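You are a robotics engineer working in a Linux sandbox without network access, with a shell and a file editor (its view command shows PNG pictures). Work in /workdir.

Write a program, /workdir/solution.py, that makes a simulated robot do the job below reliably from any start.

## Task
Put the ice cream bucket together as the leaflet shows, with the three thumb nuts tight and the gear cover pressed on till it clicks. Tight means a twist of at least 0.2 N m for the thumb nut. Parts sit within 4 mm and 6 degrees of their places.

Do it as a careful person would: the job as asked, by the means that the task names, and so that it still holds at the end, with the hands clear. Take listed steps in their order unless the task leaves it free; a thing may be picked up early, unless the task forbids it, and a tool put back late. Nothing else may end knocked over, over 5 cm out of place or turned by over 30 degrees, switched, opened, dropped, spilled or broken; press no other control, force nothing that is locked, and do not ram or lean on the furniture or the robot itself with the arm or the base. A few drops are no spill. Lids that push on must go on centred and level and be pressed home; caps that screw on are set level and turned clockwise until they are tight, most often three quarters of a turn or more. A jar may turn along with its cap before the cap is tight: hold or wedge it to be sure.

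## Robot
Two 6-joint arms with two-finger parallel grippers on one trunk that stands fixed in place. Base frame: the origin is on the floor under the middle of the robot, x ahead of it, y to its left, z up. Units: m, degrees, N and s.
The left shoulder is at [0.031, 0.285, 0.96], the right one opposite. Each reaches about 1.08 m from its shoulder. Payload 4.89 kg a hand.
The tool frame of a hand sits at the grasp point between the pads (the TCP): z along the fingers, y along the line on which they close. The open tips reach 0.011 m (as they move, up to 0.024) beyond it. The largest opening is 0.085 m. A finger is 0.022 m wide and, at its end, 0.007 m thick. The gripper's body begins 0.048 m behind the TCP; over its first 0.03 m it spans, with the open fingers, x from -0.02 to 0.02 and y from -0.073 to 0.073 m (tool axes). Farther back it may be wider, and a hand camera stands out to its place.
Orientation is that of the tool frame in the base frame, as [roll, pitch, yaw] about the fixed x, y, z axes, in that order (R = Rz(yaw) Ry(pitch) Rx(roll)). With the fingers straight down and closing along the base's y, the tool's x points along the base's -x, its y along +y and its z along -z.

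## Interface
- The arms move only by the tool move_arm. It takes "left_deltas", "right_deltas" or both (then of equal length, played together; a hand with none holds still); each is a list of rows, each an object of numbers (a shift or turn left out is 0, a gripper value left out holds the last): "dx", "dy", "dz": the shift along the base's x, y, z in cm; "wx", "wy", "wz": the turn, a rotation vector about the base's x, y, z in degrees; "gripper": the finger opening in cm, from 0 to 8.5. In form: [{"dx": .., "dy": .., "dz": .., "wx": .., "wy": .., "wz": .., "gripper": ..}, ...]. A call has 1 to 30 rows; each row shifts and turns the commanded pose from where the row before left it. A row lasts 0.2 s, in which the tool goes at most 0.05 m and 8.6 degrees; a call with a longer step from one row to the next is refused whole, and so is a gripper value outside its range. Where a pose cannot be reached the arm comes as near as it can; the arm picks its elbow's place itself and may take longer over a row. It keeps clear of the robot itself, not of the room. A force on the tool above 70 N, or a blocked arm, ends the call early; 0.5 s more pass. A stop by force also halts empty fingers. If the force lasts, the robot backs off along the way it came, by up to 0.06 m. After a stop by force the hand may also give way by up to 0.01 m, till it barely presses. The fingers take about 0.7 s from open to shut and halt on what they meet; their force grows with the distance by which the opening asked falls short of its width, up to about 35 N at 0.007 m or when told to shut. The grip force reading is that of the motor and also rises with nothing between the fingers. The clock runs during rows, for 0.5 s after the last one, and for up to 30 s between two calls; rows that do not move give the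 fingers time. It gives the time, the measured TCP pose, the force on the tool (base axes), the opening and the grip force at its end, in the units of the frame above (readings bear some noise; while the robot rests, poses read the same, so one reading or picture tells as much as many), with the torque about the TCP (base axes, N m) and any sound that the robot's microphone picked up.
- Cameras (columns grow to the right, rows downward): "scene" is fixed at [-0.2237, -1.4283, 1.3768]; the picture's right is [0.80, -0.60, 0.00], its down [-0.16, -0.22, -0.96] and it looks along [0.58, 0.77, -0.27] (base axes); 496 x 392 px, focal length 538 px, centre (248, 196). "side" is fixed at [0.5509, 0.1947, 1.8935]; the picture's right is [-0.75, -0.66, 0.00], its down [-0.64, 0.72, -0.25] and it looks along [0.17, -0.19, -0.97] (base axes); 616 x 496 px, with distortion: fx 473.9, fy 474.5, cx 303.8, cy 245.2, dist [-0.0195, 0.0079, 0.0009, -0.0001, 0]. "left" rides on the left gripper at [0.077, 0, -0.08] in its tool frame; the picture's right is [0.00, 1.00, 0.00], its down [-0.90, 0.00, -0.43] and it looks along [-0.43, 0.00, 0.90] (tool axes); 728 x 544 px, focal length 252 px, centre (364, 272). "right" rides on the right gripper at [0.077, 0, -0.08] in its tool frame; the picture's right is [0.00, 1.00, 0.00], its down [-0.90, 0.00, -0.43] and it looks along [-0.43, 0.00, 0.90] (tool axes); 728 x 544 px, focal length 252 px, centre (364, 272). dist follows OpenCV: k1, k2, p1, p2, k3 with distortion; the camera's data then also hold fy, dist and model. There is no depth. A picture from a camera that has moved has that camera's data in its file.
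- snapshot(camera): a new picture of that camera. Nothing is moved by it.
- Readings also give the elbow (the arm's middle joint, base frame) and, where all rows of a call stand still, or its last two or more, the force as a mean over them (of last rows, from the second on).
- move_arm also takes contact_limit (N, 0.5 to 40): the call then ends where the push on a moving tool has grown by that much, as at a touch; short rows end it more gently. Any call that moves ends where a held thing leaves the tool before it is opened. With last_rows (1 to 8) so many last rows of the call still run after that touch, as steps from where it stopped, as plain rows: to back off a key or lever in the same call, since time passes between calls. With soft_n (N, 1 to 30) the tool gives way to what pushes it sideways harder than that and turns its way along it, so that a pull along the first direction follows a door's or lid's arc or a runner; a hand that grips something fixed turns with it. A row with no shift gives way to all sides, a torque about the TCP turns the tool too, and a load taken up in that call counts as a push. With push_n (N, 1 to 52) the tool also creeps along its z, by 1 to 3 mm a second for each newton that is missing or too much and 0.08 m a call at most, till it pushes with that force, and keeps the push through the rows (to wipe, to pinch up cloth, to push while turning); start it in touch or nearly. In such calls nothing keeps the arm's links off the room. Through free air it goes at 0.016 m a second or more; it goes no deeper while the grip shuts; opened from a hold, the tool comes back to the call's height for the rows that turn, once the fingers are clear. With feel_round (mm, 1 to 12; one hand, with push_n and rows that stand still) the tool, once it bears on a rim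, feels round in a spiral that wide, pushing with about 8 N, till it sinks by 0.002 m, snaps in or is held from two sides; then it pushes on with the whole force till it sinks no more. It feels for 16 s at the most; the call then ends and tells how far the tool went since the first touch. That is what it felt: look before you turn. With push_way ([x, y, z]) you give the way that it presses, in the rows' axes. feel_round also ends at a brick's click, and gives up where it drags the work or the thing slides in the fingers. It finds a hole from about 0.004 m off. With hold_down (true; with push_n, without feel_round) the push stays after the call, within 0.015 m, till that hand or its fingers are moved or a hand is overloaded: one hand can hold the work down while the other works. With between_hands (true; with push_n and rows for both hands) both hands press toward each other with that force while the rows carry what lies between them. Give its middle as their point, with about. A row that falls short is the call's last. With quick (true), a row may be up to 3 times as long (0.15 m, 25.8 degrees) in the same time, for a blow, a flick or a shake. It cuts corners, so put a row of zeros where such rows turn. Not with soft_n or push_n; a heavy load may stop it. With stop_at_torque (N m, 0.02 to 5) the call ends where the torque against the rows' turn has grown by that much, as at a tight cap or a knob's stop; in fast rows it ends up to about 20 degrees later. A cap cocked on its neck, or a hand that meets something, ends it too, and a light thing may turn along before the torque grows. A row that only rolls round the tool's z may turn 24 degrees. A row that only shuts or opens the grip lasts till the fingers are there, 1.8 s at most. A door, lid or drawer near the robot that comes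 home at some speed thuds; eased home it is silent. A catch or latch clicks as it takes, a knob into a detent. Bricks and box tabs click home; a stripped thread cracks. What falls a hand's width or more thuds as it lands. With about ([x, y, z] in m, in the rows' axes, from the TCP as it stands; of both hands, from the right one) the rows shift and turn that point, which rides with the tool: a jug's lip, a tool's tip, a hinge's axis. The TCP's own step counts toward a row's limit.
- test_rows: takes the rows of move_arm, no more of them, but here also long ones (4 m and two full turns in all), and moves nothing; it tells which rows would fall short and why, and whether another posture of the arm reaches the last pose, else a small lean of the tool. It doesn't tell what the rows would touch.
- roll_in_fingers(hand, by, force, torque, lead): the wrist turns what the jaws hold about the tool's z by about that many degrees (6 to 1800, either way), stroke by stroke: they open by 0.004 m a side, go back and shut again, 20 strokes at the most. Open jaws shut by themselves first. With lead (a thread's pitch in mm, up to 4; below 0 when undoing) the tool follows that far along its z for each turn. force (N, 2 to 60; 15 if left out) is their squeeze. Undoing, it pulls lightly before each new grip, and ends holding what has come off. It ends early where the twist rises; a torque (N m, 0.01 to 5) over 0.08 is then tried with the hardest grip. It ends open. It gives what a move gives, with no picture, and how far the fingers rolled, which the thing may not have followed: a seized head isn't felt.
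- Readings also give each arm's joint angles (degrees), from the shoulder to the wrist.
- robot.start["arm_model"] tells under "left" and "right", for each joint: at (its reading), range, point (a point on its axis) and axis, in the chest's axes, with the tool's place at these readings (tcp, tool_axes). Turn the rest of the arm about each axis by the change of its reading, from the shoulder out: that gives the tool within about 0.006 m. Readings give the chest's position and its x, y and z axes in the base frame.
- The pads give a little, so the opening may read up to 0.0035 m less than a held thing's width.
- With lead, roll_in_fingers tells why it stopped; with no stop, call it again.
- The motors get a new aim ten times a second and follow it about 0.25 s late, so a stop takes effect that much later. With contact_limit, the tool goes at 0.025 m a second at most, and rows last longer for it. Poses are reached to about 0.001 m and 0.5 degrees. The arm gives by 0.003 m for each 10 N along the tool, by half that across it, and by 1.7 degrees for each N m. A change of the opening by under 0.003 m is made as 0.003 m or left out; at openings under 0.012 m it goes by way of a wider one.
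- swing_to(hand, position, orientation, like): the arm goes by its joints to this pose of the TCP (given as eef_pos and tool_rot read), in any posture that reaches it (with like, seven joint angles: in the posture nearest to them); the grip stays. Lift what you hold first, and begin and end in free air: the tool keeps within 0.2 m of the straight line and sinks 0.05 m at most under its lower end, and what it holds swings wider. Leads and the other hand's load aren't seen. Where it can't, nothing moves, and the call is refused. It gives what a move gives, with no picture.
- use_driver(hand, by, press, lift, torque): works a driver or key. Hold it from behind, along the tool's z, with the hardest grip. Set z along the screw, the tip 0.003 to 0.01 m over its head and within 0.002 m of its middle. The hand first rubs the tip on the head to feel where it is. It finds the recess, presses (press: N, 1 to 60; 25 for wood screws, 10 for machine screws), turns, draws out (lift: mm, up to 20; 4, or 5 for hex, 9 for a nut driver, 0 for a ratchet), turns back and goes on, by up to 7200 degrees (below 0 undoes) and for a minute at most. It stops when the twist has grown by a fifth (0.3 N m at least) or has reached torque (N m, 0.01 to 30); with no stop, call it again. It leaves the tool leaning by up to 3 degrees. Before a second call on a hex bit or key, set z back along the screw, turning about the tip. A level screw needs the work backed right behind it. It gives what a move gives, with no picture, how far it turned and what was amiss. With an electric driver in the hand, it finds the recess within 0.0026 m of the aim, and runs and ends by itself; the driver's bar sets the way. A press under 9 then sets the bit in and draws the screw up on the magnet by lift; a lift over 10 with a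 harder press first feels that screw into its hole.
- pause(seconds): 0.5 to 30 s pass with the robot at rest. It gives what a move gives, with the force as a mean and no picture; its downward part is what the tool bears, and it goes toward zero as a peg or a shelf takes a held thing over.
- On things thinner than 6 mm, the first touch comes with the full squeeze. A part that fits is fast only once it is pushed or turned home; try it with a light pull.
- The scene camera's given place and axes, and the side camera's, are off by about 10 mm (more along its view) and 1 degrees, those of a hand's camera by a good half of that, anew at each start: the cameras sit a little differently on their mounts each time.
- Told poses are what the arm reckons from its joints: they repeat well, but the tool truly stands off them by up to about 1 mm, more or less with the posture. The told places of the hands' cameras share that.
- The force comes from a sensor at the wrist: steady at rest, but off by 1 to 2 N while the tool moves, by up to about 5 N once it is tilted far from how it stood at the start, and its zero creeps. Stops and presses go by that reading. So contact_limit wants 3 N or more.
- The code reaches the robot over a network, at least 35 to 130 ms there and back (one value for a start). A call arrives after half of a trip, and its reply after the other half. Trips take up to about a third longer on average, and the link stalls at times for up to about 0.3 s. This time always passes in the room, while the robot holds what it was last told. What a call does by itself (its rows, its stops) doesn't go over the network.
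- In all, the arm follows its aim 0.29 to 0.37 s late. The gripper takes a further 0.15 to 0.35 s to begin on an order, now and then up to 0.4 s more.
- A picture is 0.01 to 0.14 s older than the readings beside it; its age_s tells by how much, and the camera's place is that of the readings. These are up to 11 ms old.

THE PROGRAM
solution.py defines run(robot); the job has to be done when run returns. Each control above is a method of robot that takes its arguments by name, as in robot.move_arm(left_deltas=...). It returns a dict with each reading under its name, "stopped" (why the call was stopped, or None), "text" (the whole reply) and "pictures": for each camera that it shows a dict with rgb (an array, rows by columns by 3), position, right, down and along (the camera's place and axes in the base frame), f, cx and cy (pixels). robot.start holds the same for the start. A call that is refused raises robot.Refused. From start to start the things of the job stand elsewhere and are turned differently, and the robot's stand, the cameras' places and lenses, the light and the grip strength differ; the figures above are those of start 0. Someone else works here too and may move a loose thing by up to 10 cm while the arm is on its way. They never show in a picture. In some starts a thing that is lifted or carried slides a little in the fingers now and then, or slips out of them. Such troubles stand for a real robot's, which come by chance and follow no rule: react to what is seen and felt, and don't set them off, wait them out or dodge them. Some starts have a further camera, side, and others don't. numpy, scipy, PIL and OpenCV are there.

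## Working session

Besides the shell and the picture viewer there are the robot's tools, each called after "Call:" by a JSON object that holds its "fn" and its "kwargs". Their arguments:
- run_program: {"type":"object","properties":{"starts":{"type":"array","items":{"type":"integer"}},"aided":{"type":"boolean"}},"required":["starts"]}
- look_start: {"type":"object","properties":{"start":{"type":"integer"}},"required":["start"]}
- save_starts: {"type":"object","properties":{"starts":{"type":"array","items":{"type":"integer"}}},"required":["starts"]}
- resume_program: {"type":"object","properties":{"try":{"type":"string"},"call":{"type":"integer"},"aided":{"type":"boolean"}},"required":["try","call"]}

Start 0 reads:
time: 0.0
left_eef_pos: [0.5303, 0.182, 1.0556]
left_tool_rot: [180.0, 0.0, -180.0]
left_contact_force: [0.0, 0.0, 0.0]
left_torque: [0.0, 0.0, 0.0]
left_finger_gap: 0.0851
left_gripper_force: 0.1
left_joint angles: [12.1, 3.7, 0.0, 99.1, 102.8, 90.0, 12.1]
left_elbow: [0.0848, 0.4069, 1.3839]
right_eef_pos: [0.5056, -0.2414, 1.0843]
right_tool_rot: [180.0, 0.1, 180.0]
right_contact_force: [0.0, 0.0, 0.0]
right_torque: [0.0, 0.0, 0.0]
right_finger_gap: 0.0851
right_gripper_force: 0.0
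right_joint angles: [5.6, -3.6, 0.0, 102.1, 98.6, 90.0, 5.6]
right_elbow: [0.033, -0.4159, 1.384]
chest position: [-0.0001, 0.0, 0.96]
chest axes: [[1.0, 0.0, 0.0], [0.0, 1.0, 0.0], [0.0, 0.0, 1.0]]
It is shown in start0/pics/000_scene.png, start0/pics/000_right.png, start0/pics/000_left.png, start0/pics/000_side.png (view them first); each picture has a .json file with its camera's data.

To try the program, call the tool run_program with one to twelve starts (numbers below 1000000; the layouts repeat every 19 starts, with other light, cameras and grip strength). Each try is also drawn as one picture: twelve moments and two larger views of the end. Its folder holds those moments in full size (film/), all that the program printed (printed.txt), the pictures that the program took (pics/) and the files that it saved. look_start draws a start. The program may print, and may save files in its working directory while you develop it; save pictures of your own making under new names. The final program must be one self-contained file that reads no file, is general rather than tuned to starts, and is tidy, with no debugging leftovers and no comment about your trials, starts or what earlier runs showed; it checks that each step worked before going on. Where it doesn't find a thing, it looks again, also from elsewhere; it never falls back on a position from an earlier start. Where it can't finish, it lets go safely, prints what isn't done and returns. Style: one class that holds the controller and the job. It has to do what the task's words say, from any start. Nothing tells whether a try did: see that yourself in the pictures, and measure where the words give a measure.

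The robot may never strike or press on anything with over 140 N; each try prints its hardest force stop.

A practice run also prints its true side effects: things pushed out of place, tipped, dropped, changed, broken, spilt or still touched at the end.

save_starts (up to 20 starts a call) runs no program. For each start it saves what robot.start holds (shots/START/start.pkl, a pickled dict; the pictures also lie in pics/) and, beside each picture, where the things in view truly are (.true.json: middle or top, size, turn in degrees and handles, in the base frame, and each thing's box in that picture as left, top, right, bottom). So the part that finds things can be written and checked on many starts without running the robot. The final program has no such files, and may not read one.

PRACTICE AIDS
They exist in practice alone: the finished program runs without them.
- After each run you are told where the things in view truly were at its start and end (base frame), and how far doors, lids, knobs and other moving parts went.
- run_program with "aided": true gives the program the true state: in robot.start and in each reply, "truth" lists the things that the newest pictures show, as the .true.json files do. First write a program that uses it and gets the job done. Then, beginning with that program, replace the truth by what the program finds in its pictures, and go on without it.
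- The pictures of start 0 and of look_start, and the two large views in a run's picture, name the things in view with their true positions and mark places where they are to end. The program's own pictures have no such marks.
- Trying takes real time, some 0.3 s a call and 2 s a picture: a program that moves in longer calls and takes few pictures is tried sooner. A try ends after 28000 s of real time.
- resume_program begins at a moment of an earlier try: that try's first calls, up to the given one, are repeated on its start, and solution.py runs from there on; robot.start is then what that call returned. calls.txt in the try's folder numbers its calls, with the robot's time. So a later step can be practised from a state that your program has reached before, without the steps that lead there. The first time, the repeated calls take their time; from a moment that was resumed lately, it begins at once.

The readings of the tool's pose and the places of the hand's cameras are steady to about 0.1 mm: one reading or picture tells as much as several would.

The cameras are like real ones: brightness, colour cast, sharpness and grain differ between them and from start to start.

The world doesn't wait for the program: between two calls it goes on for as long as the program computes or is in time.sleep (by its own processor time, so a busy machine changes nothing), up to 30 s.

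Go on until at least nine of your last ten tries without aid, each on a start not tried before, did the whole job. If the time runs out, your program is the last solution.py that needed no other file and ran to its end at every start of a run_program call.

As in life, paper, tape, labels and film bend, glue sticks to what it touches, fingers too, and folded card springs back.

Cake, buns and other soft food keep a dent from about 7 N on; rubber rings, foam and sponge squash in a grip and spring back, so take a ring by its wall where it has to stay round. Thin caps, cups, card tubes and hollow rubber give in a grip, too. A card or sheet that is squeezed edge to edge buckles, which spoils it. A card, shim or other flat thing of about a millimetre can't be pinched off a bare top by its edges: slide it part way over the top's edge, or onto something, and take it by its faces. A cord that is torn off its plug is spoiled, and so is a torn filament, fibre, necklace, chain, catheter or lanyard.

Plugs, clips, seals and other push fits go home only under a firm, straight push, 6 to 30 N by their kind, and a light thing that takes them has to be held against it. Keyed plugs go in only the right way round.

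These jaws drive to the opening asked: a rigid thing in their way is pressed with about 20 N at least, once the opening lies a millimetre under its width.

```bash
cd /workdir; ls -laR . | head -50; cat start0/pics/*.json; nproc; free -g; python3 -V; pip list 2>/dev/null
```

```text
.:
total 16
drwxr-xr-x  4 agent agent 4096 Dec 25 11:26 .
drwxr-xr-x 22 root  root  4096 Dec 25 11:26 ..
drwxr-xr-x  2 agent agent 4096 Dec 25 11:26 pics
drwxr-xr-x  3 agent agent 4096 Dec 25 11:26 start0

./pics:
total 8
drwxr-xr-x 2 agent agent 4096 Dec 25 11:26 .
drwxr-xr-x 4 agent agent 4096 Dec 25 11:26 ..

./start0:
total 12
drwxr-xr-x 3 agent agent 4096 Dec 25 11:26 .
drwxr-xr-x 4 agent agent 4096 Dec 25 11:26 ..
drwxr-xr-x 2 agent agent 4096 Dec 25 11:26 pics

./start0/pics:
total 1728
drwxr-xr-x 2 agent agent   4096 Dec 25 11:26 .
drwxr-xr-x 3 agent agent   4096 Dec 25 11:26 ..
-rw-r--r-- 1 agent agent    196 Jan  1  1970 000_left.json
-rw-r--r-- 1 agent agent 491884 Jan  1  1970 000_left.png
-rw-r--r-- 1 agent agent    196 Jan  1  1970 000_right.json
-rw-r--r-- 1 agent agent 506495 Jan  1  1970 000_right.png
-rw-r--r-- 1 agent agent    199 Jan  1  1970 000_scene.json
-rw-r--r-- 1 agent agent 287152 Jan  1  1970 000_scene.png
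-rw-r--r-- 1 agent agent    277 Jan  1  1970 000_side.json
-rw-r--r-- 1 agent agent 447973 Jan  1  1970 000_side.png
{"position": [0.452, 0.1812, 1.1359], "right": [0.0005, 1.0, -0.0004], "down": [0.9026, -0.0003, 0.4304], "along": [0.4304, -0.0007, -0.9026], "f": 251.7, "cx": 364.0, "cy": 272.0, "age_s": 0.017}{"position": [0.4295, -0.2412, 1.1632], "right": [-0.0006, 1.0, -0.0004], "down": [0.902, 0.0008, 0.4317], "along": [0.4317, -0.0001, -0.902], "f": 251.7, "cx": 364.0, "cy": 272.0, "age_s": 0.037}{"position": [-0.2237, -1.4283, 1.3768], "right": [0.7972, -0.6037, 0.0], "down": [-0.1646, -0.2174, -0.9621], "along": [0.5808, 0.767, -0.2727], "f": 538.5, "cx": 248.0, "cy": 196.0, "age_s": 0.016}{"position": [0.5509, 0.1947, 1.8935], "right": [-0.7482, -0.6635, 0.0], "down": [-0.6421, 0.7241, -0.2515], "along": [0.1669, -0.1882, -0.9678], "f": 473.9, "cx": 303.8, "cy": 245.2, "fy": 474.5, "dist": [-0.0195, 0.0079, 0.0009, -0.0001, 0], "model": "radial", "age_s": 0.04}2
               total        used        free      shared  buff/cache   available
Mem:               3           0           3           0           0           3
Swap:              0           0           0
Python 3.13.15
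```

View /workdir/start0/pics/000_scene.png

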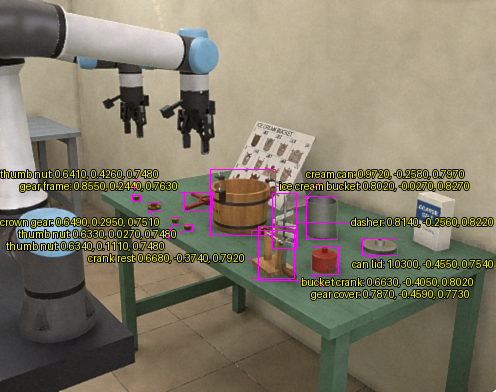

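View /workdir/start0/pics/000_right.png

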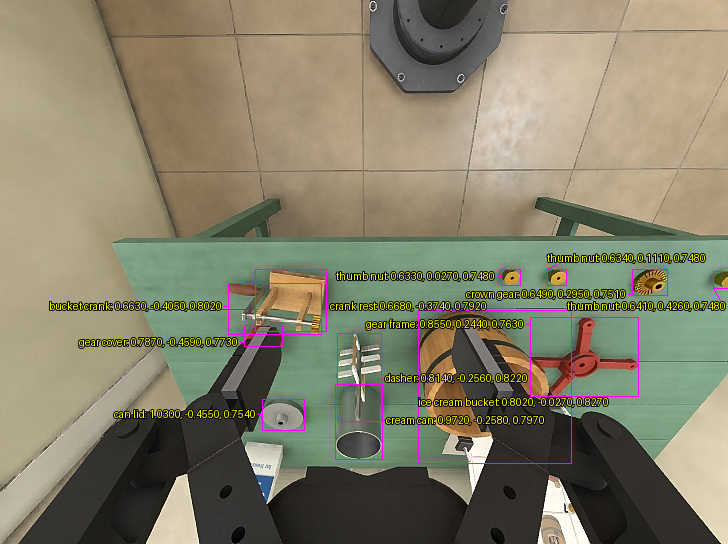

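View /workdir/start0/pics/000_left.png

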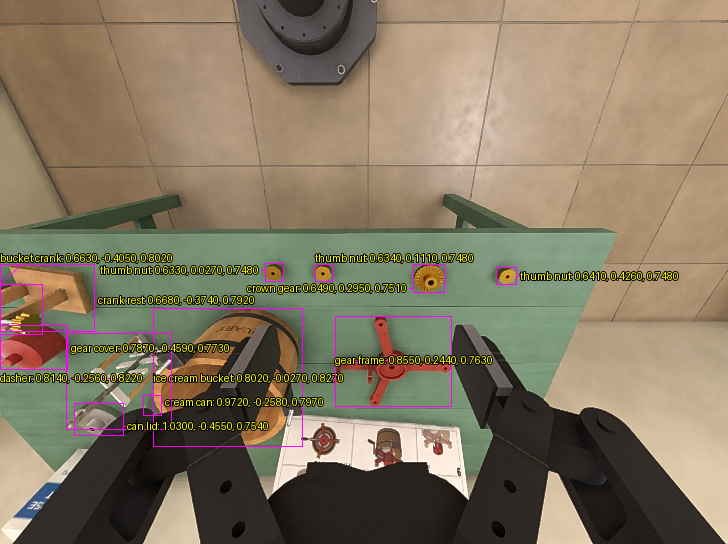

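View /workdir/start0/pics/000_side.png

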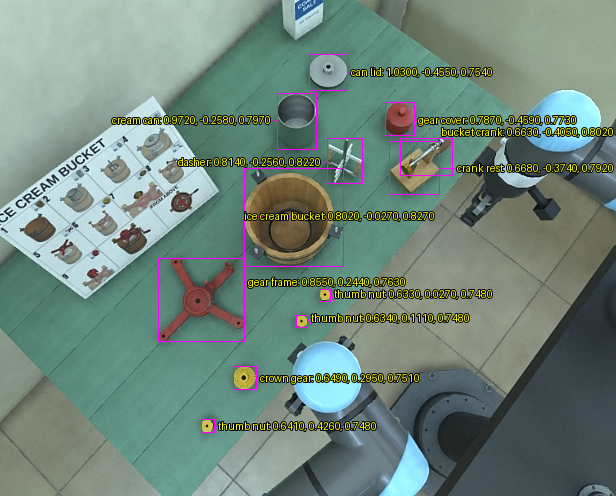

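Call:
{"fn": "save_starts", "kwargs": {"starts": [0,1,2,3,4,5,6,7,8,9,10,11,12,13,14,15,16,17,18]}}

```text
shots/0: start.pkl, pics/000_scene.true.json, pics/000_right.true.json, pics/000_left.true.json, pics/000_side.true.json
shots/1: start.pkl, pics/000_scene.true.json, pics/000_right.true.json, pics/000_left.true.json, pics/000_side.true.json
shots/2: start.pkl, pics/000_scene.true.json, pics/000_right.true.json, pics/000_left.true.json, pics/000_side.true.json
shots/3: start.pkl, pics/000_scene.true.json, pics/000_right.true.json, pics/000_left.true.json, pics/000_side.true.json
shots/4: start.pkl, pics/000_scene.true.json, pics/000_right.true.json, pics/000_left.true.json, pics/000_side.true.json
shots/5: start.pkl, pics/000_scene.true.json, pics/000_right.true.json, pics/000_left.true.json, pics/000_side.true.json
shots/6: start.pkl, pics/000_scene.true.json, pics/000_right.true.json, pics/000_left.true.json, pics/000_side.true.json
shots/7: start.pkl, pics/000_scene.true.json, pics/000_right.true.json, pics/000_left.true.json, pics/000_side.true.json
shots/8: start.pkl, pics/000_scene.true.json, pics/000_right.true.json, pics/000_left.true.json, pics/000_side.true.json
shots/9: start.pkl, pics/000_scene.true.json, pics/000_right.true.json, pics/000_left.true.json, pics/000_side.true.json
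shots/10: start.pkl, pics/000_scene.true.json, pics/000_right.true.json, pics/000_left.true.json, pics/000_side.true.json
shots/11: start.pkl, pics/000_scene.true.json, pics/000_right.true.json, pics/000_left.true.json, pics/000_side.true.json
shots/12: start.pkl, pics/000_scene.true.json, pics/000_right.true.json, pics/000_left.true.json, pics/000_side.true.json
shots/13: start.pkl, pics/000_scene.true.json, pics/000_right.true.json, pics/000_left.true.json, pics/000_side.true.json
shots/14: start.pkl, pics/000_scene.true.json, pics/000_right.true.json, pics/000_left.true.json, pics/000_side.true.json
shots/15: start.pkl, pics/000_scene.true.json, pics/000_right.true.json, pics/000_left.true.json, pics/000_side.true.json
shots/16: start.pkl, pics/000_scene.true.json, pics/000_right.true.json, pics/000_left.true.json, pics/000_side.true.json
shots/17: start.pkl, pics/000_scene.true.json, pics/000_right.true.json, pics/000_left.true.json, pics/000_side.true.json
shots/18: start.pkl, pics/000_scene.true.json, pics/000_right.true.json, pics/000_left.true.json, pics/000_side.true.json
```

```bash
cd /workdir; ls shots/0 shots/0/pics; cat shots/0/pics/000_side.true.json; python3 -c "
import pickle
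d=pickle.load(open('shots/0/start.pkl','rb'))
for k,v in d.items():
    if k=='pictures':
        for c,p in v.items(): print(c,{a:(b if a!='rgb' else b.shape) for a,b in p.items()})
    else: print(k,v)
"; python3 -c "import cv2,scipy,numpy;print(cv2.__version__,scipy.__version__,numpy.__version__)"; python3 -c "import matplotlib"; python3 -c "import torch"; python3 -c "import sklearn"; which gcc g++
```

```text
shots/0:
pics
start.pkl

shots/0/pics:
000_left.json
000_left.png
000_left.true.json
000_right.json
000_right.png
000_right.true.json
000_scene.json
000_scene.png
000_scene.true.json
000_side.json
000_side.png
000_side.true.json
{"time_s": 0.0, "things": [{"name": "ice cream bucket", "centre": [0.802, -0.027, 0.827], "size": [0.226, 0.248, 0.175], "yaw": -86.0, "tilt": 0, "foot_top_z": [0.74, 0.915], "box": [244, 168, 343, 266]}, {"name": "cream can", "centre": [0.972, -0.258, 0.797], "size": [0.097, 0.097, 0.115], "yaw": 86.0, "tilt": 0, "foot_top_z": [0.74, 0.855], "box": [277, 93, 316, 149]}, {"name": "dasher", "centre": [0.814, -0.256, 0.822], "size": [0.088, 0.088, 0.165], "yaw": -167.0, "tilt": 0, "foot_top_z": [0.74, 0.905], "box": [327, 138, 362, 183]}, {"name": "can lid", "centre": [1.03, -0.455, 0.754], "size": [0.106, 0.106, 0.029], "yaw": -57.0, "tilt": 0, "foot_top_z": [0.74, 0.769], "box": [309, 54, 347, 90]}, {"name": "gear frame", "centre": [0.855, 0.244, 0.763], "size": [0.24, 0.242, 0.046], "yaw": -92.0, "tilt": 0, "foot_top_z": [0.74, 0.785], "box": [158, 258, 244, 341]}, {"name": "crown gear", "centre": [0.649, 0.295, 0.751], "size": [0.053, 0.053, 0.022], "yaw": -29.0, "tilt": 0, "foot_top_z": [0.74, 0.762], "box": [233, 366, 256, 389]}, {"name": "bucket crank", "centre": [0.663, -0.405, 0.802], "size": [0.177, 0.028, 0.094], "yaw": -100.0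, "tilt": 0, "foot_top_z": [0.755, 0.849], "box": [400, 138, 452, 175]}, {"name": "gear cover", "centre": [0.787, -0.459, 0.773], "size": [0.072, 0.072, 0.066], "yaw": -41.0, "tilt": 0, "foot_top_z": [0.74, 0.806], "box": [385, 102, 414, 135]}, {"name": "thumb nut", "centre": [0.633, 0.027, 0.748], "size": [0.027, 0.027, 0.017], "yaw": 9.0, "tilt": 0, "foot_top_z": [0.74, 0.757], "box": [319, 289, 330, 301]}, {"name": "thumb nut", "centre": [0.634, 0.111, 0.748], "size": [0.027, 0.027, 0.017], "yaw": 32.0, "tilt": 0, "foot_top_z": [0.74, 0.757], "box": [296, 315, 307, 327]}, {"name": "thumb nut", "centre": [0.641, 0.426, 0.748], "size": [0.027, 0.027, 0.017], "yaw": 74.0, "tilt": 0, "foot_top_z": [0.74, 0.757], "box": [201, 419, 214, 432]}, {"name": "crank rest", "centre": [0.668, -0.374, 0.792], "size": [0.102, 0.08, 0.104], "yaw": -100.0, "tilt": 0, "foot_top_z": [0.74, 0.844], "box": [389, 141, 439, 194]}]}stopped None
text time: 0.0
left_eef_pos: [0.5303, 0.182, 1.0556]
left_tool_rot: [180.0, 0.0, -180.0]
left_contact_force: [0.0, 0.0, 0.0]
left_torque: [0.0, 0.0, 0.0]
left_finger_gap: 0.0851
left_gripper_force: 0.1
left_joint angles: [12.1, 3.7, 0.0, 99.1, 102.8, 90.0, 12.1]
left_elbow: [0.0848, 0.4069, 1.3839]
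right_eef_pos: [0.5056, -0.2414, 1.0843]
right_tool_rot: [180.0, 0.1, 180.0]
right_contact_force: [0.0, 0.0, 0.0]
right_torque: [0.0, 0.0, 0.0]
right_finger_gap: 0.0851
right_gripper_force: 0.0
right_joint angles: [5.6, -3.6, 0.0, 102.1, 98.6, 90.0, 5.6]
right_elbow: [0.033, -0.4159, 1.384]
chest position: [-0.0001, 0.0, 0.96]
chest axes: [[1.0, 0.0, 0.0], [0.0, 1.0, 0.0], [0.0, 0.0, 1.0]]
time 0.0
left_eef_pos [0.5303, 0.182, 1.0556]
left_tool_rot [180.0, 0.0, -180.0]
left_contact_force [0.0, 0.0, 0.0]
left_torque [0.0, 0.0, 0.0]
left_finger_gap 0.0851
left_gripper_force 0.1
left_joint angles [12.1, 3.7, 0.0, 99.1, 102.8, 90.0, 12.1]
left_elbow [0.0848, 0.4069, 1.3839]
right_eef_pos [0.5056, -0.2414, 1.0843]
right_tool_rot [180.0, 0.1, 180.0]
right_contact_force [0.0, 0.0, 0.0]
right_torque [0.0, 0.0, 0.0]
right_finger_gap 0.0851
right_gripper_force 0.0
right_joint angles [5.6, -3.6, 0.0, 102.1, 98.6, 90.0, 5.6]
right_elbow [0.033, -0.4159, 1.384]
chest position [-0.0001, 0.0, 0.96]
chest axes [[1.0, 0.0, 0.0], [0.0, 1.0, 0.0], [0.0, 0.0, 1.0]]
scene {'position': array([-0.2237, -1.4283,  1.3768]), 'right': array([ 0.7972, -0.6037,  0.    ]), 'down': array([-0.1646, -0.2174, -0.9621]), 'along': array([ 0.5808,  0.767 , -0.2727]), 'f': 538.5, 'cx': 248.0, 'cy': 196.0, 'age_s': 0.016, 'rgb': (392, 496, 3)}
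right {'position': array([ 0.4295, -0.2412,  1.1632]), 'right': array([-6.e-04,  1.e+00, -4.e-04]), 'down': array([9.020e-01, 8.000e-04, 4.317e-01]), 'along': array([ 4.317e-01, -1.000e-04, -9.020e-01]), 'f': 251.7, 'cx': 364.0, 'cy': 272.0, 'age_s': 0.037, 'rgb': (544, 728, 3)}
left {'position': array([0.452 , 0.1812, 1.1359]), 'right': array([ 5.e-04,  1.e+00, -4.e-04]), 'down': array([ 9.026e-01, -3.000e-04,  4.304e-01]), 'along': array([ 4.304e-01, -7.000e-04, -9.026e-01]), 'f': 251.7, 'cx': 364.0, 'cy': 272.0, 'age_s': 0.017, 'rgb': (544, 728, 3)}
side {'position': array([0.5509, 0.1947, 1.8935]), 'right': array([-0.7482, -0.6635,  0.    ]), 'down': array([-0.6421,  0.7241, -0.2515]), 'along': array([ 0.1669, -0.1882, -0.9678]), 'f': 473.9, 'cx': 303.8, 'cy': 245.2, 'fy': 474.5, 'dist': array([-0.0195,  0.0079,  0.0009, -0.0001,  0.    ]), 'model': 'radial', 'age_s': 0.04, 'rgb': (496, 616, 3)}
arm_model {'left': {'at': [12.11, 3.68, 0.0, 99.05, 102.75, 89.99, 12.1], 'range': [[-170.0, 170.0], [-95.0, 112.0], [0.0, 0.0], [2.0, 164.0], [-66.0, 273.0], [-170.0, 170.0], [-175.0, 175.0]], 'point': [[0.06, 0.42, 0.0], [0.0311, 0.2851, 0.0], [0.0311, 0.2851, 0.0], [0.0852, 0.4074, 0.4241], [0.459, 0.3272, 0.3377], [0.4324, 0.2031, 0.3377], [0.5302, 0.1821, 0.2378]], 'axis': [[0.0, 0.0, -1.0], [0.2097, 0.9778, 0.0], [0.0, 0.0, 0.0], [0.2097, 0.9778, 0.0], [-0.2097, -0.9778, 0.0], [0.9778, -0.2097, 0.0004], [-0.0003, 0.0003, 1.0]], 'slides': [False, False, False, False, False, False, False], 'tcp': [0.5302, 0.182, 0.0957], 'tool_axes': [[-1.0, 0.0001, -0.0003], [0.0001, 1.0, -0.0003], [0.0003, -0.0003, -1.0]]}, 'right': {'at': [5.65, -3.62, 0.0, 102.14, 98.59, 90.04, 5.61], 'range': [[-170.0, 170.0], [-95.0, 112.0], [0.0, 0.0], [2.0, 164.0], [-66.0, 273.0], [-170.0, 170.0],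 [-175.0, 175.0]], 'point': [[0.06, -0.42, 0.0], [0.0464, -0.2827, 0.0], [0.0464, -0.2827, 0.0], [0.0326, -0.4157, 0.4241], [0.4184, -0.3775, 0.3661], [0.4059, -0.2512, 0.3661], [0.5055, -0.2414, 0.2662]], 'axis': [[0.0, 0.0, 1.0], [-0.0984, 0.9951, 0.0], [0.0, 0.0, 0.0], [-0.0984, 0.9951, 0.0], [0.0984, -0.9951, 0.0], [-0.9951, -0.0984, -0.0013], [0.0014, -0.0005, -1.0]], 'slides': [False, False, False, False, False, False, False], 'tcp': [0.5057, -0.2414, 0.1242], 'tool_axes': [[-1.0, -0.0006, -0.0014], [-0.0006, 1.0, -0.0005], [0.0014, -0.0005, -1.0]]}}
4.12.0 1.16.1 2.3.5Traceback (most recent call last):
  File "<string>", line 1, in <module>
    import matplotlib
ModuleNotFoundError: No module named 'matplotlib'
Traceback (most recent call last):
  File "<string>", line 1, in <module>
    import torch
ModuleNotFoundError: No module named 'torch'
Traceback (most recent call last):
  File "<string>", line 1, in <module>
    import sklearn
ModuleNotFoundError: No module named 'sklearn'
which: no gcc in (/usr/local/sbin:/usr/local/bin:/usr/sbin:/usr/bin:/sbin:/bin)
which: no g++ in (/usr/local/sbin:/usr/local/bin:/usr/sbin:/usr/bin:/sbin:/bin)
```

```bash
cd /workdir; python3 -c "
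import pickle,json,glob
for s in range(19):
    d=pickle.load(open(f'shots/{s}/start.pkl','rb'))
    print('== ',s,[k for k in ('scene','side','left','right') if k in d], d['left_eef_pos'],d['right_eef_pos'],d['chest position'],d['left_tool_rot'], d['left']['f'],d['right']['f'],d['left']['rgb'].shape, d['scene']['position'])
    seen={}
    for f in glob.glob(f'shots/{s}/pics/*.true.json'):
        for t in json.load(open(f))['things']:
            seen[(t['name'],tuple(t['centre']))]=t
    for k in sorted(seen):
        t=seen[k]; print('   ',t['name'],t['centre'],t['size'],t['yaw'],t['foot_top_z'])
"
```

```text
Traceback (most recent call last):
  File "<string>", line 5, in <module>
    print('== ',s,[k for k in ('scene','side','left','right') if k in d], d['left_eef_pos'],d['right_eef_pos'],d['chest position'],d['left_tool_rot'], d['left']['f'],d['right']['f'],d['left']['rgb'].shape, d['scene']['position'])
                                                                                                                                                       ~^^^^^^^^
KeyError: 'left'
```

```bash
cd /workdir; python3 -c "
from PIL import Image
W=Image.new('RGB',(616*3,496*2))
for i,s in enumerate(range(6)):
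    W.paste(Image.open(f'shots/{s}/pics/000_side.png'),((i%3)*616,(i//3)*496))
W.save('pics/m1.png')
"
```

```text
(no output)
```

View /workdir/pics/m1.png

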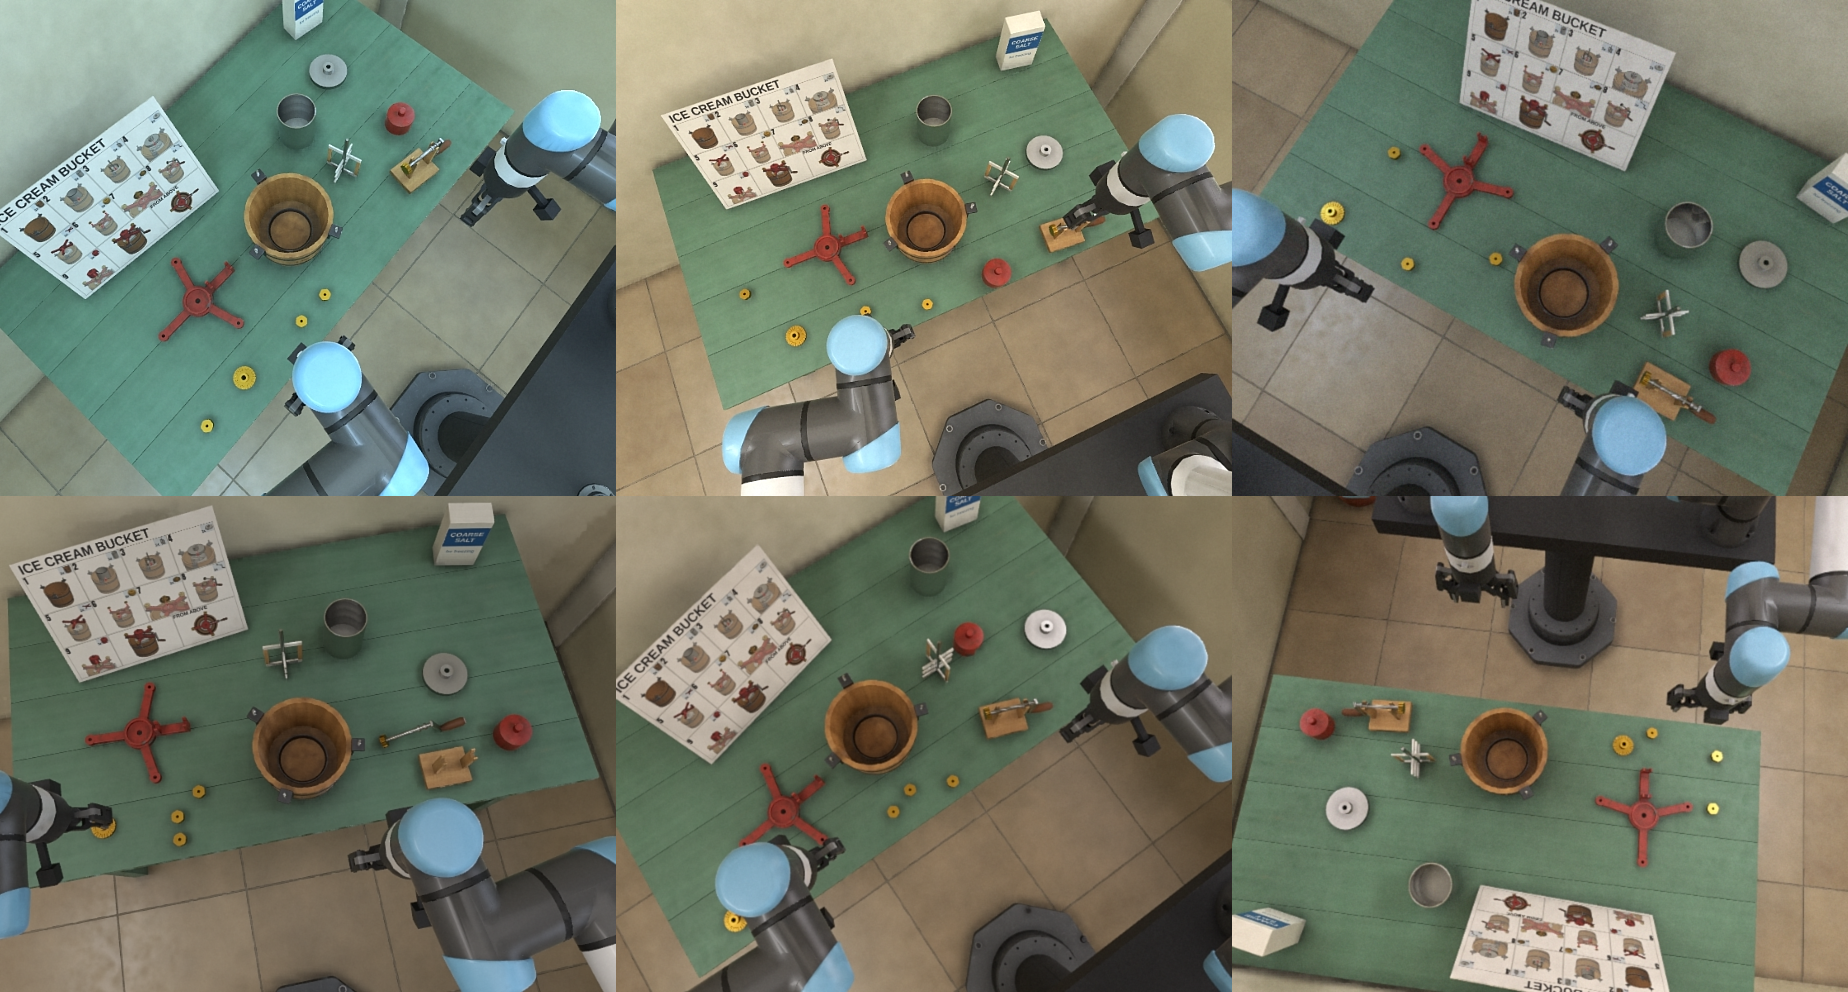

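```bash
cd /workdir; python3 -c "
import pickle,json,glob
for s in range(19):
    d=pickle.load(open(f'shots/{s}/start.pkl','rb'))
    P=d['pictures']
    print('== ',s,list(P), d['left_eef_pos'],d['right_eef_pos'],d['chest position'], P['left']['f'],P['right']['f'],P['left']['rgb'].shape, P['scene']['position'])
    seen={}
    for f in glob.glob(f'shots/{s}/pics/*.true.json'):
        for t in json.load(open(f))['things']:
            seen[(t['name'],tuple(t['centre']))]=t
    for k in sorted(seen):
        t=seen[k]; print('   ',t['name'][:9],*t['centre'],'|',*t['size'],'|',t['yaw'],t['tilt'] or '')
"
```

```text
==  0 ['scene', 'right', 'left', 'side'] [0.5303, 0.182, 1.0556] [0.5056, -0.2414, 1.0843] [-0.0001, 0.0, 0.96] 251.7 251.7 (544, 728, 3) [-0.2237 -1.4283  1.3768]
    bucket cr 0.663 -0.405 0.802 | 0.177 0.028 0.094 | -100.0 
    can lid 1.03 -0.455 0.754 | 0.106 0.106 0.029 | -57.0 
    crank res 0.668 -0.374 0.792 | 0.102 0.08 0.104 | -100.0 
    cream can 0.972 -0.258 0.797 | 0.097 0.097 0.115 | 86.0 
    crown gea 0.649 0.295 0.751 | 0.053 0.053 0.022 | -29.0 
    dasher 0.814 -0.256 0.822 | 0.088 0.088 0.165 | -167.0 
    gear cove 0.787 -0.459 0.773 | 0.072 0.072 0.066 | -41.0 
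    gear fram 0.855 0.244 0.763 | 0.24 0.242 0.046 | -92.0 
    ice cream 0.802 -0.027 0.827 | 0.226 0.248 0.175 | -86.0 
    thumb nut 0.633 0.027 0.748 | 0.027 0.027 0.017 | 9.0 
    thumb nut 0.634 0.111 0.748 | 0.027 0.027 0.017 | 32.0 
    thumb nut 0.641 0.426 0.748 | 0.027 0.027 0.017 | 74.0 
==  1 ['scene', 'right', 'left', 'side'] [0.5388, 0.1557, 1.0304] [0.5968, -0.3163, 1.1102] [0.0001, -0.0001, 0.9601] 251.7 251.7 (544, 728, 3) [ 0.3616 -0.8638  1.269 ]
    bucket cr 0.631 -0.427 0.802 | 0.177 0.028 0.094 | -96.0 
    can lid 0.869 -0.465 0.754 | 0.106 0.106 0.029 | 166.0 
    crank res 0.634 -0.395 0.792 | 0.102 0.08 0.104 | -96.0 
    cream can 1.063 -0.201 0.797 | 0.097 0.097 0.115 | 156.0 
    crown gea 0.668 0.368 0.751 | 0.053 0.053 0.022 | -53.0 
    dasher 0.839 -0.302 0.822 | 0.088 0.088 0.165 | -145.0 
    gear cove 0.605 -0.178 0.773 | 0.072 0.072 0.066 | -19.0 
    gear fram 0.856 0.214 0.763 | 0.24 0.242 0.046 | -92.0 
    ice cream 0.801 -0.056 0.827 | 0.226 0.248 0.175 | -179.0 
    thumb nut 0.604 0.021 0.748 | 0.027 0.027 0.017 | -19.0 
    thumb nut 0.652 0.176 0.748 | 0.027 0.027 0.017 | -38.0 
    thumb nut 0.824 0.455 0.748 | 0.027 0.027 0.017 | -174.0 
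==  2 ['scene', 'right', 'left', 'side'] [0.5312, 0.1797, 1.1318] [0.541, -0.266, 1.0366] [0.0001, -0.0002, 0.9601] 251.7 251.7 (544, 728, 3) [ 0.0067 -1.091   1.423 ]
    bucket cr 0.639 -0.418 0.802 | 0.177 0.028 0.094 | -91.0 
    can lid 0.987 -0.469 0.754 | 0.106 0.106 0.029 | -100.0 
    crank res 0.64 -0.387 0.792 | 0.102 0.08 0.104 | -91.0 
    cream can 0.953 -0.277 0.797 | 0.097 0.097 0.115 | 33.0 
    crown gea 0.636 0.424 0.751 | 0.053 0.053 0.022 | -76.0 
    dasher 0.779 -0.322 0.822 | 0.088 0.088 0.165 | -146.0 
    gear cove 0.75 -0.491 0.773 | 0.072 0.072 0.066 | -43.0 
    gear fram 0.831 0.21 0.763 | 0.24 0.242 0.046 | 0.0 
    ice cream 0.724 -0.104 0.827 | 0.226 0.248 0.175 | -94.0 
    thumb nut 0.618 0.211 0.748 | 0.027 0.027 0.017 | 128.0 
    thumb nut 0.719 0.048 0.748 | 0.027 0.027 0.017 | -174.0 
    thumb nut 0.823 0.375 0.748 | 0.027 0.027 0.017 | 123.0 
==  3 ['scene', 'right', 'left', 'side'] [0.6674, 0.2922, 1.0373] [0.524, -0.1986, 1.0941] [-0.0001, 0.0, 0.9599] 251.7 251.7 (544, 728, 3) [0.0952 0.5678 1.1305]
    bucket cr 0.792 -0.38 0.766 | 0.177 0.028 0.094 | -88.0 29
    can lid 0.923 -0.47 0.754 | 0.106 0.106 0.029 | 105.0 
    crank res 0.703 -0.411 0.792 | 0.102 0.08 0.104 | -90.0 
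    cream can 1.056 -0.253 0.797 | 0.097 0.097 0.115 | 118.0 
    crown gea 0.718 0.353 0.751 | 0.053 0.053 0.022 | -148.0 
    dasher 1.026 -0.104 0.822 | 0.088 0.088 0.165 | -92.0 
    gear cove 0.75 -0.577 0.773 | 0.072 0.072 0.066 | -42.0 
    gear fram 0.915 0.258 0.763 | 0.24 0.242 0.046 | -93.0 
    ice cream 0.77 -0.097 0.827 | 0.226 0.248 0.175 | -28.0 
    thumb nut 0.657 0.19 0.748 | 0.027 0.027 0.017 | -172.0 
    thumb nut 0.706 0.189 0.748 | 0.027 0.027 0.017 | 17.0 
    thumb nut 0.752 0.136 0.748 | 0.027 0.027 0.017 | 81.0 
==  4 ['scene', 'right', 'left', 'side'] [0.6473, 0.2645, 1.0934] [0.5861, -0.2687, 1.1032] [-0.0001, 0.0, 0.96] 251.7 251.7 (544, 728, 3) [ 0.7752 -0.9468  1.3196]
    bucket cr 0.705 -0.279 0.802 | 0.177 0.028 0.094 | -111.0 
    can lid 0.843 -0.476 0.754 | 0.106 0.106 0.029 | -16.0 
    crank res 0.716 -0.25 0.792 | 0.102 0.08 0.104 | -111.0 
    cream can 1.127 -0.313 0.797 | 0.097 0.097 0.115 | -169.0 
    crown gea 0.679 0.518 0.751 | 0.053 0.053 0.022 | -121.0 
    dasher 0.913 -0.191 0.822 | 0.088 0.088 0.165 | 0.0 
    gear cove 0.926 -0.294 0.773 | 0.072 0.072 0.066 | -167.0 
    gear fram 0.823 0.311 0.763 | 0.24 0.242 0.046 | -84.0 
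    ice cream 0.861 0.031 0.827 | 0.226 0.248 0.175 | 176.0 
    thumb nut 0.659 -0.06 0.748 | 0.027 0.027 0.017 | -179.0 
    thumb nut 0.678 0.095 0.748 | 0.027 0.027 0.017 | -45.0 
    thumb nut 0.698 0.035 0.748 | 0.027 0.027 0.017 | -179.0 
==  5 ['scene', 'right', 'left', 'side'] [0.6793, 0.2901, 1.0507] [0.5374, -0.1599, 1.1307] [-0.0, -0.0001, 0.9601] 251.7 251.7 (544, 728, 3) [ 0.0405 -1.2655  1.1911]
    bucket cr 0.699 -0.444 0.802 | 0.177 0.028 0.094 | -86.0 
    can lid 0.945 -0.477 0.754 | 0.106 0.106 0.029 | -46.0 
    cream can 1.093 -0.221 0.797 | 0.097 0.097 0.115 | 69.0 
    crown gea 0.701 0.194 0.751 | 0.053 0.053 0.022 | -120.0 
    dasher 0.805 -0.321 0.822 | 0.088 0.088 0.165 | -82.0 
    gear cove 0.745 -0.591 0.773 | 0.072 0.072 0.066 | 179.0 
    gear fram 0.879 0.259 0.763 | 0.24 0.242 0.046 | -177.0 
    ice cream 0.786 -0.09 0.827 | 0.226 0.248 0.175 | -146.0 
    thumb nut 0.662 0.264 0.748 | 0.027 0.027 0.017 | -23.0 
    thumb nut 0.703 0.433 0.748 | 0.027 0.027 0.017 | 36.0 
    thumb nut 0.837 0.428 0.748 | 0.027 0.027 0.017 | -120.0 
==  6 ['scene', 'right', 'left', 'side'] [0.5242, 0.1985, 1.1276] [0.6058, -0.411, 1.1223] [0.0001, -0.0001, 0.96] 251.7 251.7 (544, 728, 3) [0.2458 0.6769 1.2856]
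    bucket cr 0.68 -0.498 0.802 | 0.177 0.028 0.094 | -90.0 
    can lid 0.979 -0.546 0.754 | 0.106 0.106 0.029 | 114.0 
    crank res 0.68 -0.467 0.792 | 0.102 0.08 0.104 | -90.0 
    cream can 0.963 -0.351 0.797 | 0.097 0.097 0.115 | -81.0 
    crown gea 0.758 0.36 0.751 | 0.053 0.053 0.022 | 54.0 
    dasher 0.721 -0.321 0.822 | 0.088 0.088 0.165 | 169.0 
    gear cove 0.79 -0.56 0.773 | 0.072 0.072 0.066 | 110.0 
    gear fram 0.899 0.147 0.763 | 0.24 0.242 0.046 | -11.0 
    ice cream 0.847 -0.126 0.827 | 0.226 0.248 0.175 | -88.0 
    thumb nut 0.664 -0.053 0.748 | 0.027 0.027 0.017 | 105.0 
    thumb nut 0.705 0.029 0.748 | 0.027 0.027 0.017 | -88.0 
    thumb nut 0.722 0.173 0.748 | 0.027 0.027 0.017 | -117.0 
==  7 ['scene', 'right', 'left', 'side'] [0.6623, 0.282, 1.0463] [0.5777, -0.2992, 1.1236] [0.0, -0.0003, 0.9599] 251.7 251.7 (544, 728, 3) [ 0.1955 -0.737   1.3031]
    bucket cr 0.982 -0.224 0.766 | 0.177 0.028 0.094 | 2.0 29
    can lid 1.112 -0.413 0.754 | 0.106 0.106 0.029 | -95.0 
    crank res 0.653 -0.461 0.792 | 0.102 0.08 0.104 | -90.0 
    cream can 0.875 -0.344 0.797 | 0.097 0.097 0.115 | 86.0 
    crown gea 0.631 0.24 0.751 | 0.053 0.053 0.022 | -113.0 
    dasher 0.741 -0.343 0.822 | 0.088 0.088 0.165 | -75.0 
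    gear cove 0.789 -0.482 0.773 | 0.072 0.072 0.066 | 37.0 
    gear fram 0.835 0.247 0.763 | 0.24 0.242 0.046 | 74.0 
    ice cream 0.817 -0.054 0.827 | 0.226 0.248 0.175 | 0.0 
    thumb nut 0.648 0.133 0.748 | 0.027 0.027 0.017 | -98.0 
    thumb nut 0.651 0.362 0.748 | 0.027 0.027 0.017 | -122.0 
    thumb nut 0.663 0.023 0.748 | 0.027 0.027 0.017 | 173.0 
==  8 ['scene', 'right', 'left', 'side'] [0.6221, 0.3492, 1.1338] [0.5937, -0.2573, 1.073] [0.0002, -0.0001, 0.9601] 251.7 251.7 (544, 728, 3) [ 0.5112 -0.9913  1.1187]
    bucket cr 0.661 -0.199 0.766 | 0.177 0.028 0.094 | 75.0 29
    can lid 0.835 -0.518 0.754 | 0.106 0.106 0.029 | -4.0 
    crank res 0.703 -0.361 0.792 | 0.102 0.08 0.104 | -90.0 
    cream can 1.098 -0.243 0.797 | 0.097 0.097 0.115 | -156.0 
    crown gea 0.664 0.349 0.751 | 0.053 0.053 0.022 | 89.0 
    dasher 0.927 -0.28 0.822 | 0.088 0.088 0.165 | 131.0 
    gear cove 0.803 -0.372 0.773 | 0.072 0.072 0.066 | -103.0 
    gear fram 0.839 0.247 0.763 | 0.24 0.242 0.046 | -89.0 
    ice cream 0.859 -0.045 0.827 | 0.226 0.248 0.175 | -101.0 
    thumb nut 0.683 0.038 0.748 | 0.027 0.027 0.017 | 1.0 
    thumb nut 0.721 0.427 0.748 | 0.027 0.027 0.017 | -22.0 
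    thumb nut 0.722 0.485 0.748 | 0.027 0.027 0.017 | -106.0 
==  9 ['scene', 'right', 'left', 'side'] [0.5212, 0.2062, 1.1355] [0.5207, -0.2077, 1.1183] [-0.0, -0.0001, 0.96] 251.7 251.7 (544, 728, 3) [0.5477 0.8789 1.311 ]
    bucket cr 0.662 -0.14 0.766 | 0.177 0.028 0.094 | 92.0 29
    can lid 0.99 -0.461 0.754 | 0.106 0.106 0.029 | 46.0 
    crank res 0.653 -0.361 0.792 | 0.102 0.08 0.104 | -90.0 
    cream can 1.02 -0.301 0.797 | 0.097 0.097 0.115 | -151.0 
    crown gea 0.663 0.444 0.751 | 0.053 0.053 0.022 | 9.0 
    dasher 0.77 -0.286 0.822 | 0.088 0.088 0.165 | -51.0 
    gear cove 0.801 -0.453 0.773 | 0.072 0.072 0.066 | 34.0 
    gear fram 0.813 0.262 0.763 | 0.24 0.242 0.046 | 96.0 
    ice cream 0.833 -0.028 0.827 | 0.226 0.248 0.175 | -1.0 
    thumb nut 0.639 0.13 0.748 | 0.027 0.027 0.017 | 84.0 
    thumb nut 0.645 0.073 0.748 | 0.027 0.027 0.017 | -171.0 
    thumb nut 0.651 0.012 0.748 | 0.027 0.027 0.017 | -86.0 
==  10 ['scene', 'right', 'left', 'side'] [0.6461, 0.2228, 1.0316] [0.5345, -0.2682, 1.0326] [0.0, -0.0002, 0.96] 251.7 251.7 (544, 728, 3) [ 0.12   -0.7682  1.1618]
    bucket cr 0.652 -0.083 0.766 | 0.177 0.028 0.094 | 75.0 29
    can lid 0.786 -0.269 0.754 | 0.106 0.106 0.029 | 155.0 
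    crank res 0.653 -0.361 0.792 | 0.102 0.08 0.104 | -90.0 
    cream can 0.944 -0.296 0.797 | 0.097 0.097 0.115 | -110.0 
    crown gea 0.631 0.293 0.751 | 0.053 0.053 0.022 | -157.0 
    dasher 0.64 -0.23 0.822 | 0.088 0.088 0.165 | -91.0 
    gear cove 0.897 -0.485 0.773 | 0.072 0.072 0.066 | 48.0 
    gear fram 0.834 0.262 0.763 | 0.24 0.242 0.046 | -94.0 
    ice cream 0.83 -0.013 0.827 | 0.226 0.248 0.175 | 0.0 
    thumb nut 0.625 -0.006 0.748 | 0.027 0.027 0.017 | 163.0 
    thumb nut 0.673 0.195 0.748 | 0.027 0.027 0.017 | 79.0 
    thumb nut 0.729 0.43 0.748 | 0.027 0.027 0.017 | -152.0 
==  11 ['scene', 'right', 'left', 'side'] [0.5241, 0.1986, 1.049] [0.6008, -0.2746, 1.0591] [0.0, -0.0001, 0.9602] 251.7 251.7 (544, 728, 3) [ 0.425  -0.961   1.2444]
    bucket cr 0.635 -0.429 0.802 | 0.177 0.028 0.094 | -87.0 
    can lid 1.026 -0.262 0.754 | 0.106 0.106 0.029 | 46.0 
    crank res 0.633 -0.398 0.792 | 0.102 0.08 0.104 | -87.0 
    cream can 0.865 -0.256 0.797 | 0.097 0.097 0.115 | -81.0 
    crown gea 0.63 0.398 0.751 | 0.053 0.053 0.022 | 101.0 
    dasher 0.65 -0.249 0.822 | 0.088 0.088 0.165 | 30.0 
    gear cove 0.756 -0.388 0.773 | 0.072 0.072 0.066 | -96.0 
    gear fram 0.836 0.294 0.763 | 0.24 0.242 0.046 | -85.0 
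    ice cream 0.801 -0.001 0.827 | 0.226 0.248 0.175 | 1.0 
    thumb nut 0.597 0.247 0.748 | 0.027 0.027 0.017 | -74.0 
    thumb nut 0.637 0.041 0.748 | 0.027 0.027 0.017 | 154.0 
    thumb nut 0.647 0.329 0.748 | 0.027 0.027 0.017 | -111.0 
==  12 ['scene', 'right', 'left', 'side'] [0.5022, 0.3623, 1.0613] [0.5473, -0.1192, 1.0538] [-0.0002, -0.0001, 0.9598] 251.7 251.7 (544, 728, 3) [0.0641 0.7627 1.0954]
    bucket cr 0.72 -0.345 0.802 | 0.177 0.028 0.094 | -100.0 
    can lid 1.001 -0.458 0.754 | 0.106 0.106 0.029 | -28.0 
    crank res 0.726 -0.314 0.792 | 0.102 0.08 0.104 | -100.0 
    cream can 0.974 -0.261 0.797 | 0.097 0.097 0.115 | -37.0 
    crown gea 0.635 0.388 0.751 | 0.053 0.053 0.022 | -52.0 
    dasher 0.725 -0.146 0.822 | 0.088 0.088 0.165 | 111.0 
    gear cove 0.992 -0.066 0.773 | 0.072 0.072 0.066 | -28.0 
    gear fram 0.846 0.438 0.763 | 0.24 0.242 0.046 | 93.0 
    ice cream 0.736 0.058 0.827 | 0.226 0.248 0.175 | -177.0 
    thumb nut 0.646 0.47 0.748 | 0.027 0.027 0.017 | -158.0 
    thumb nut 0.663 0.264 0.748 | 0.027 0.027 0.017 | -164.0 
    thumb nut 0.777 0.255 0.748 | 0.027 0.027 0.017 | -136.0 
==  13 ['scene', 'right', 'left', 'side'] [0.5251, 0.3491, 1.0284] [0.6213, -0.1438, 1.0317] [0.0002, 0.0, 0.9599] 251.7 251.7 (544, 728, 3) [ 0.4783 -1.1775  1.438 ]
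    bucket cr 0.638 -0.354 0.802 | 0.177 0.028 0.094 | -105.0 
    can lid 1.046 -0.258 0.754 | 0.106 0.106 0.029 | 66.0 
    crank res 0.646 -0.324 0.792 | 0.102 0.08 0.104 | -105.0 
    cream can 0.949 -0.032 0.797 | 0.097 0.097 0.115 | -71.0 
    crown gea 0.63 0.381 0.751 | 0.053 0.053 0.022 | 83.0 
    dasher 0.69 -0.182 0.822 | 0.088 0.088 0.165 | 60.0 
    gear cove 0.835 -0.31 0.773 | 0.072 0.072 0.066 | 120.0 
    gear fram 0.809 0.3 0.763 | 0.24 0.242 0.046 | 84.0 
    ice cream 0.725 0.021 0.827 | 0.226 0.248 0.175 | -86.0 
    thumb nut 0.6 0.308 0.748 | 0.027 0.027 0.017 | -6.0 
    thumb nut 0.615 0.515 0.748 | 0.027 0.027 0.017 | -23.0 
    thumb nut 0.891 0.117 0.748 | 0.027 0.027 0.017 | -65.0 
==  14 ['scene', 'right', 'left', 'side'] [0.6323, 0.3532, 1.0781] [0.5028, -0.2482, 1.0377] [0.0003, -0.0001, 0.96] 251.7 251.7 (544, 728, 3) [0.0074 0.5785 1.3012]
    bucket cr 0.634 -0.409 0.802 | 0.177 0.028 0.094 | -117.0 
    can lid 0.97 -0.367 0.754 | 0.106 0.106 0.029 | -145.0 
    crank res 0.649 -0.381 0.792 | 0.102 0.08 0.104 | -117.0 
    cream can 0.975 -0.158 0.797 | 0.097 0.097 0.115 | -17.0 
    crown gea 0.642 0.418 0.751 | 0.053 0.053 0.022 | 103.0 
    dasher 0.796 -0.234 0.822 | 0.088 0.088 0.165 | -20.0 
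    gear cove 0.781 -0.391 0.773 | 0.072 0.072 0.066 | 1.0 
    gear fram 0.835 0.291 0.763 | 0.24 0.242 0.046 | -98.0 
    ice cream 0.748 -0.033 0.827 | 0.226 0.248 0.175 | 1.0 
    thumb nut 0.609 0.282 0.748 | 0.027 0.027 0.017 | -61.0 
    thumb nut 0.63 0.194 0.748 | 0.027 0.027 0.017 | 80.0 
    thumb nut 0.961 0.03 0.748 | 0.027 0.027 0.017 | 115.0 
==  15 ['scene', 'right', 'left', 'side'] [0.5835, 0.2691, 1.0275] [0.5044, -0.2444, 1.1258] [0.0003, 0.0, 0.96] 251.7 251.7 (544, 728, 3) [ 0.0907 -0.6191  1.1901]
    bucket cr 0.696 -0.236 0.802 | 0.177 0.028 0.094 | -84.0 
    can lid 0.975 -0.342 0.754 | 0.106 0.106 0.029 | 13.0 
    crank res 0.693 -0.205 0.792 | 0.102 0.08 0.104 | -84.0 
    cream can 0.953 -0.188 0.797 | 0.097 0.097 0.115 | -109.0 
    crown gea 0.686 0.093 0.751 | 0.053 0.053 0.022 | -76.0 
    dasher 0.814 -0.253 0.822 | 0.088 0.088 0.165 | -154.0 
    gear cove 0.833 -0.385 0.773 | 0.072 0.072 0.066 | -32.0 
    gear fram 0.888 0.35 0.763 | 0.24 0.242 0.046 | -86.0 
    ice cream 0.879 0.01 0.827 | 0.226 0.248 0.175 | 93.0 
    thumb nut 0.706 -0.098 0.748 | 0.027 0.027 0.017 | 108.0 
    thumb nut 0.708 0.17 0.748 | 0.027 0.027 0.017 | -136.0 
    thumb nut 0.905 0.527 0.748 | 0.027 0.027 0.017 | 110.0 
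==  16 ['scene', 'right', 'left', 'side'] [0.5335, 0.1699, 1.0909] [0.6449, -0.3389, 1.0814] [0.0001, -0.0, 0.96] 251.7 251.7 (544, 728, 3) [0.1521 0.7116 1.1619]
    bucket cr 0.657 -0.239 0.766 | 0.177 0.028 0.094 | 99.0 29
    can lid 0.828 -0.558 0.754 | 0.106 0.106 0.029 | -76.0 
    crank res 0.703 -0.411 0.792 | 0.102 0.08 0.104 | -90.0 
    cream can 0.999 -0.276 0.797 | 0.097 0.097 0.115 | -46.0 
    crown gea 0.725 0.429 0.751 | 0.053 0.053 0.022 | -150.0 
    dasher 0.784 -0.28 0.822 | 0.088 0.088 0.165 | -154.0 
    gear cove 0.825 -0.427 0.773 | 0.072 0.072 0.066 | -91.0 
    gear fram 0.878 0.213 0.763 | 0.24 0.242 0.046 | -91.0 
    ice cream 0.841 -0.069 0.827 | 0.226 0.248 0.175 | -87.0 
    thumb nut 0.651 0.077 0.748 | 0.027 0.027 0.017 | -148.0 
    thumb nut 0.693 0.247 0.748 | 0.027 0.027 0.017 | -87.0 
    thumb nut 0.706 0.126 0.748 | 0.027 0.027 0.017 | -170.0 
==  17 ['scene', 'right', 'left', 'side'] [0.5432, 0.1388, 1.1269] [0.5407, -0.3001, 1.0343] [0.0001, 0.0002, 0.9599] 251.7 251.7 (544, 728, 3) [ 0.3828 -0.9213  1.1596]
    bucket cr 0.656 -0.399 0.802 | 0.177 0.028 0.094 | -72.0 
    can lid 0.963 -0.41 0.754 | 0.106 0.106 0.029 | -24.0 
    crank res 0.646 -0.37 0.792 | 0.102 0.08 0.104 | -72.0 
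    cream can 1.006 -0.236 0.797 | 0.097 0.097 0.115 | 35.0 
    crown gea 0.643 0.22 0.751 | 0.053 0.053 0.022 | -41.0 
    dasher 0.814 -0.301 0.822 | 0.088 0.088 0.165 | -102.0 
    gear cove 0.779 -0.418 0.773 | 0.072 0.072 0.066 | 62.0 
    gear fram 0.842 0.283 0.763 | 0.24 0.242 0.046 | 103.0 
    ice cream 0.784 -0.03 0.827 | 0.226 0.248 0.175 | -8.0 
    thumb nut 0.608 0.293 0.748 | 0.027 0.027 0.017 | -44.0 
    thumb nut 0.613 0.014 0.748 | 0.027 0.027 0.017 | -138.0 
    thumb nut 0.701 -0.269 0.748 | 0.027 0.027 0.017 | -145.0 
==  18 ['scene', 'right', 'left', 'side'] [0.6457, 0.2948, 1.1143] [0.5877, -0.2959, 1.037] [0.0002, 0.0, 0.96] 251.7 251.7 (544, 728, 3) [ 0.447  -1.3287  1.3055]
    bucket cr 0.645 -0.484 0.802 | 0.177 0.028 0.094 | -113.0 
    can lid 0.964 -0.5 0.754 | 0.106 0.106 0.029 | -53.0 
    crank res 0.658 -0.455 0.792 | 0.102 0.08 0.104 | -113.0 
    cream can 1.017 -0.325 0.797 | 0.097 0.097 0.115 | 22.0 
    crown gea 0.662 0.414 0.751 | 0.053 0.053 0.022 | 144.0 
    dasher 0.876 -0.33 0.822 | 0.088 0.088 0.165 | -154.0 
    gear cove 0.802 -0.489 0.773 | 0.072 0.072 0.066 | 119.0 
    gear fram 0.846 0.286 0.763 | 0.24 0.242 0.046 | -2.0 
    ice cream 0.836 -0.089 0.827 | 0.226 0.248 0.175 | -100.0 
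    thumb nut 0.646 0.284 0.748 | 0.027 0.027 0.017 | 113.0 
    thumb nut 0.71 0.114 0.748 | 0.027 0.027 0.017 | 84.0 
    thumb nut 0.779 0.108 0.748 | 0.027 0.027 0.017 | -36.0 
```

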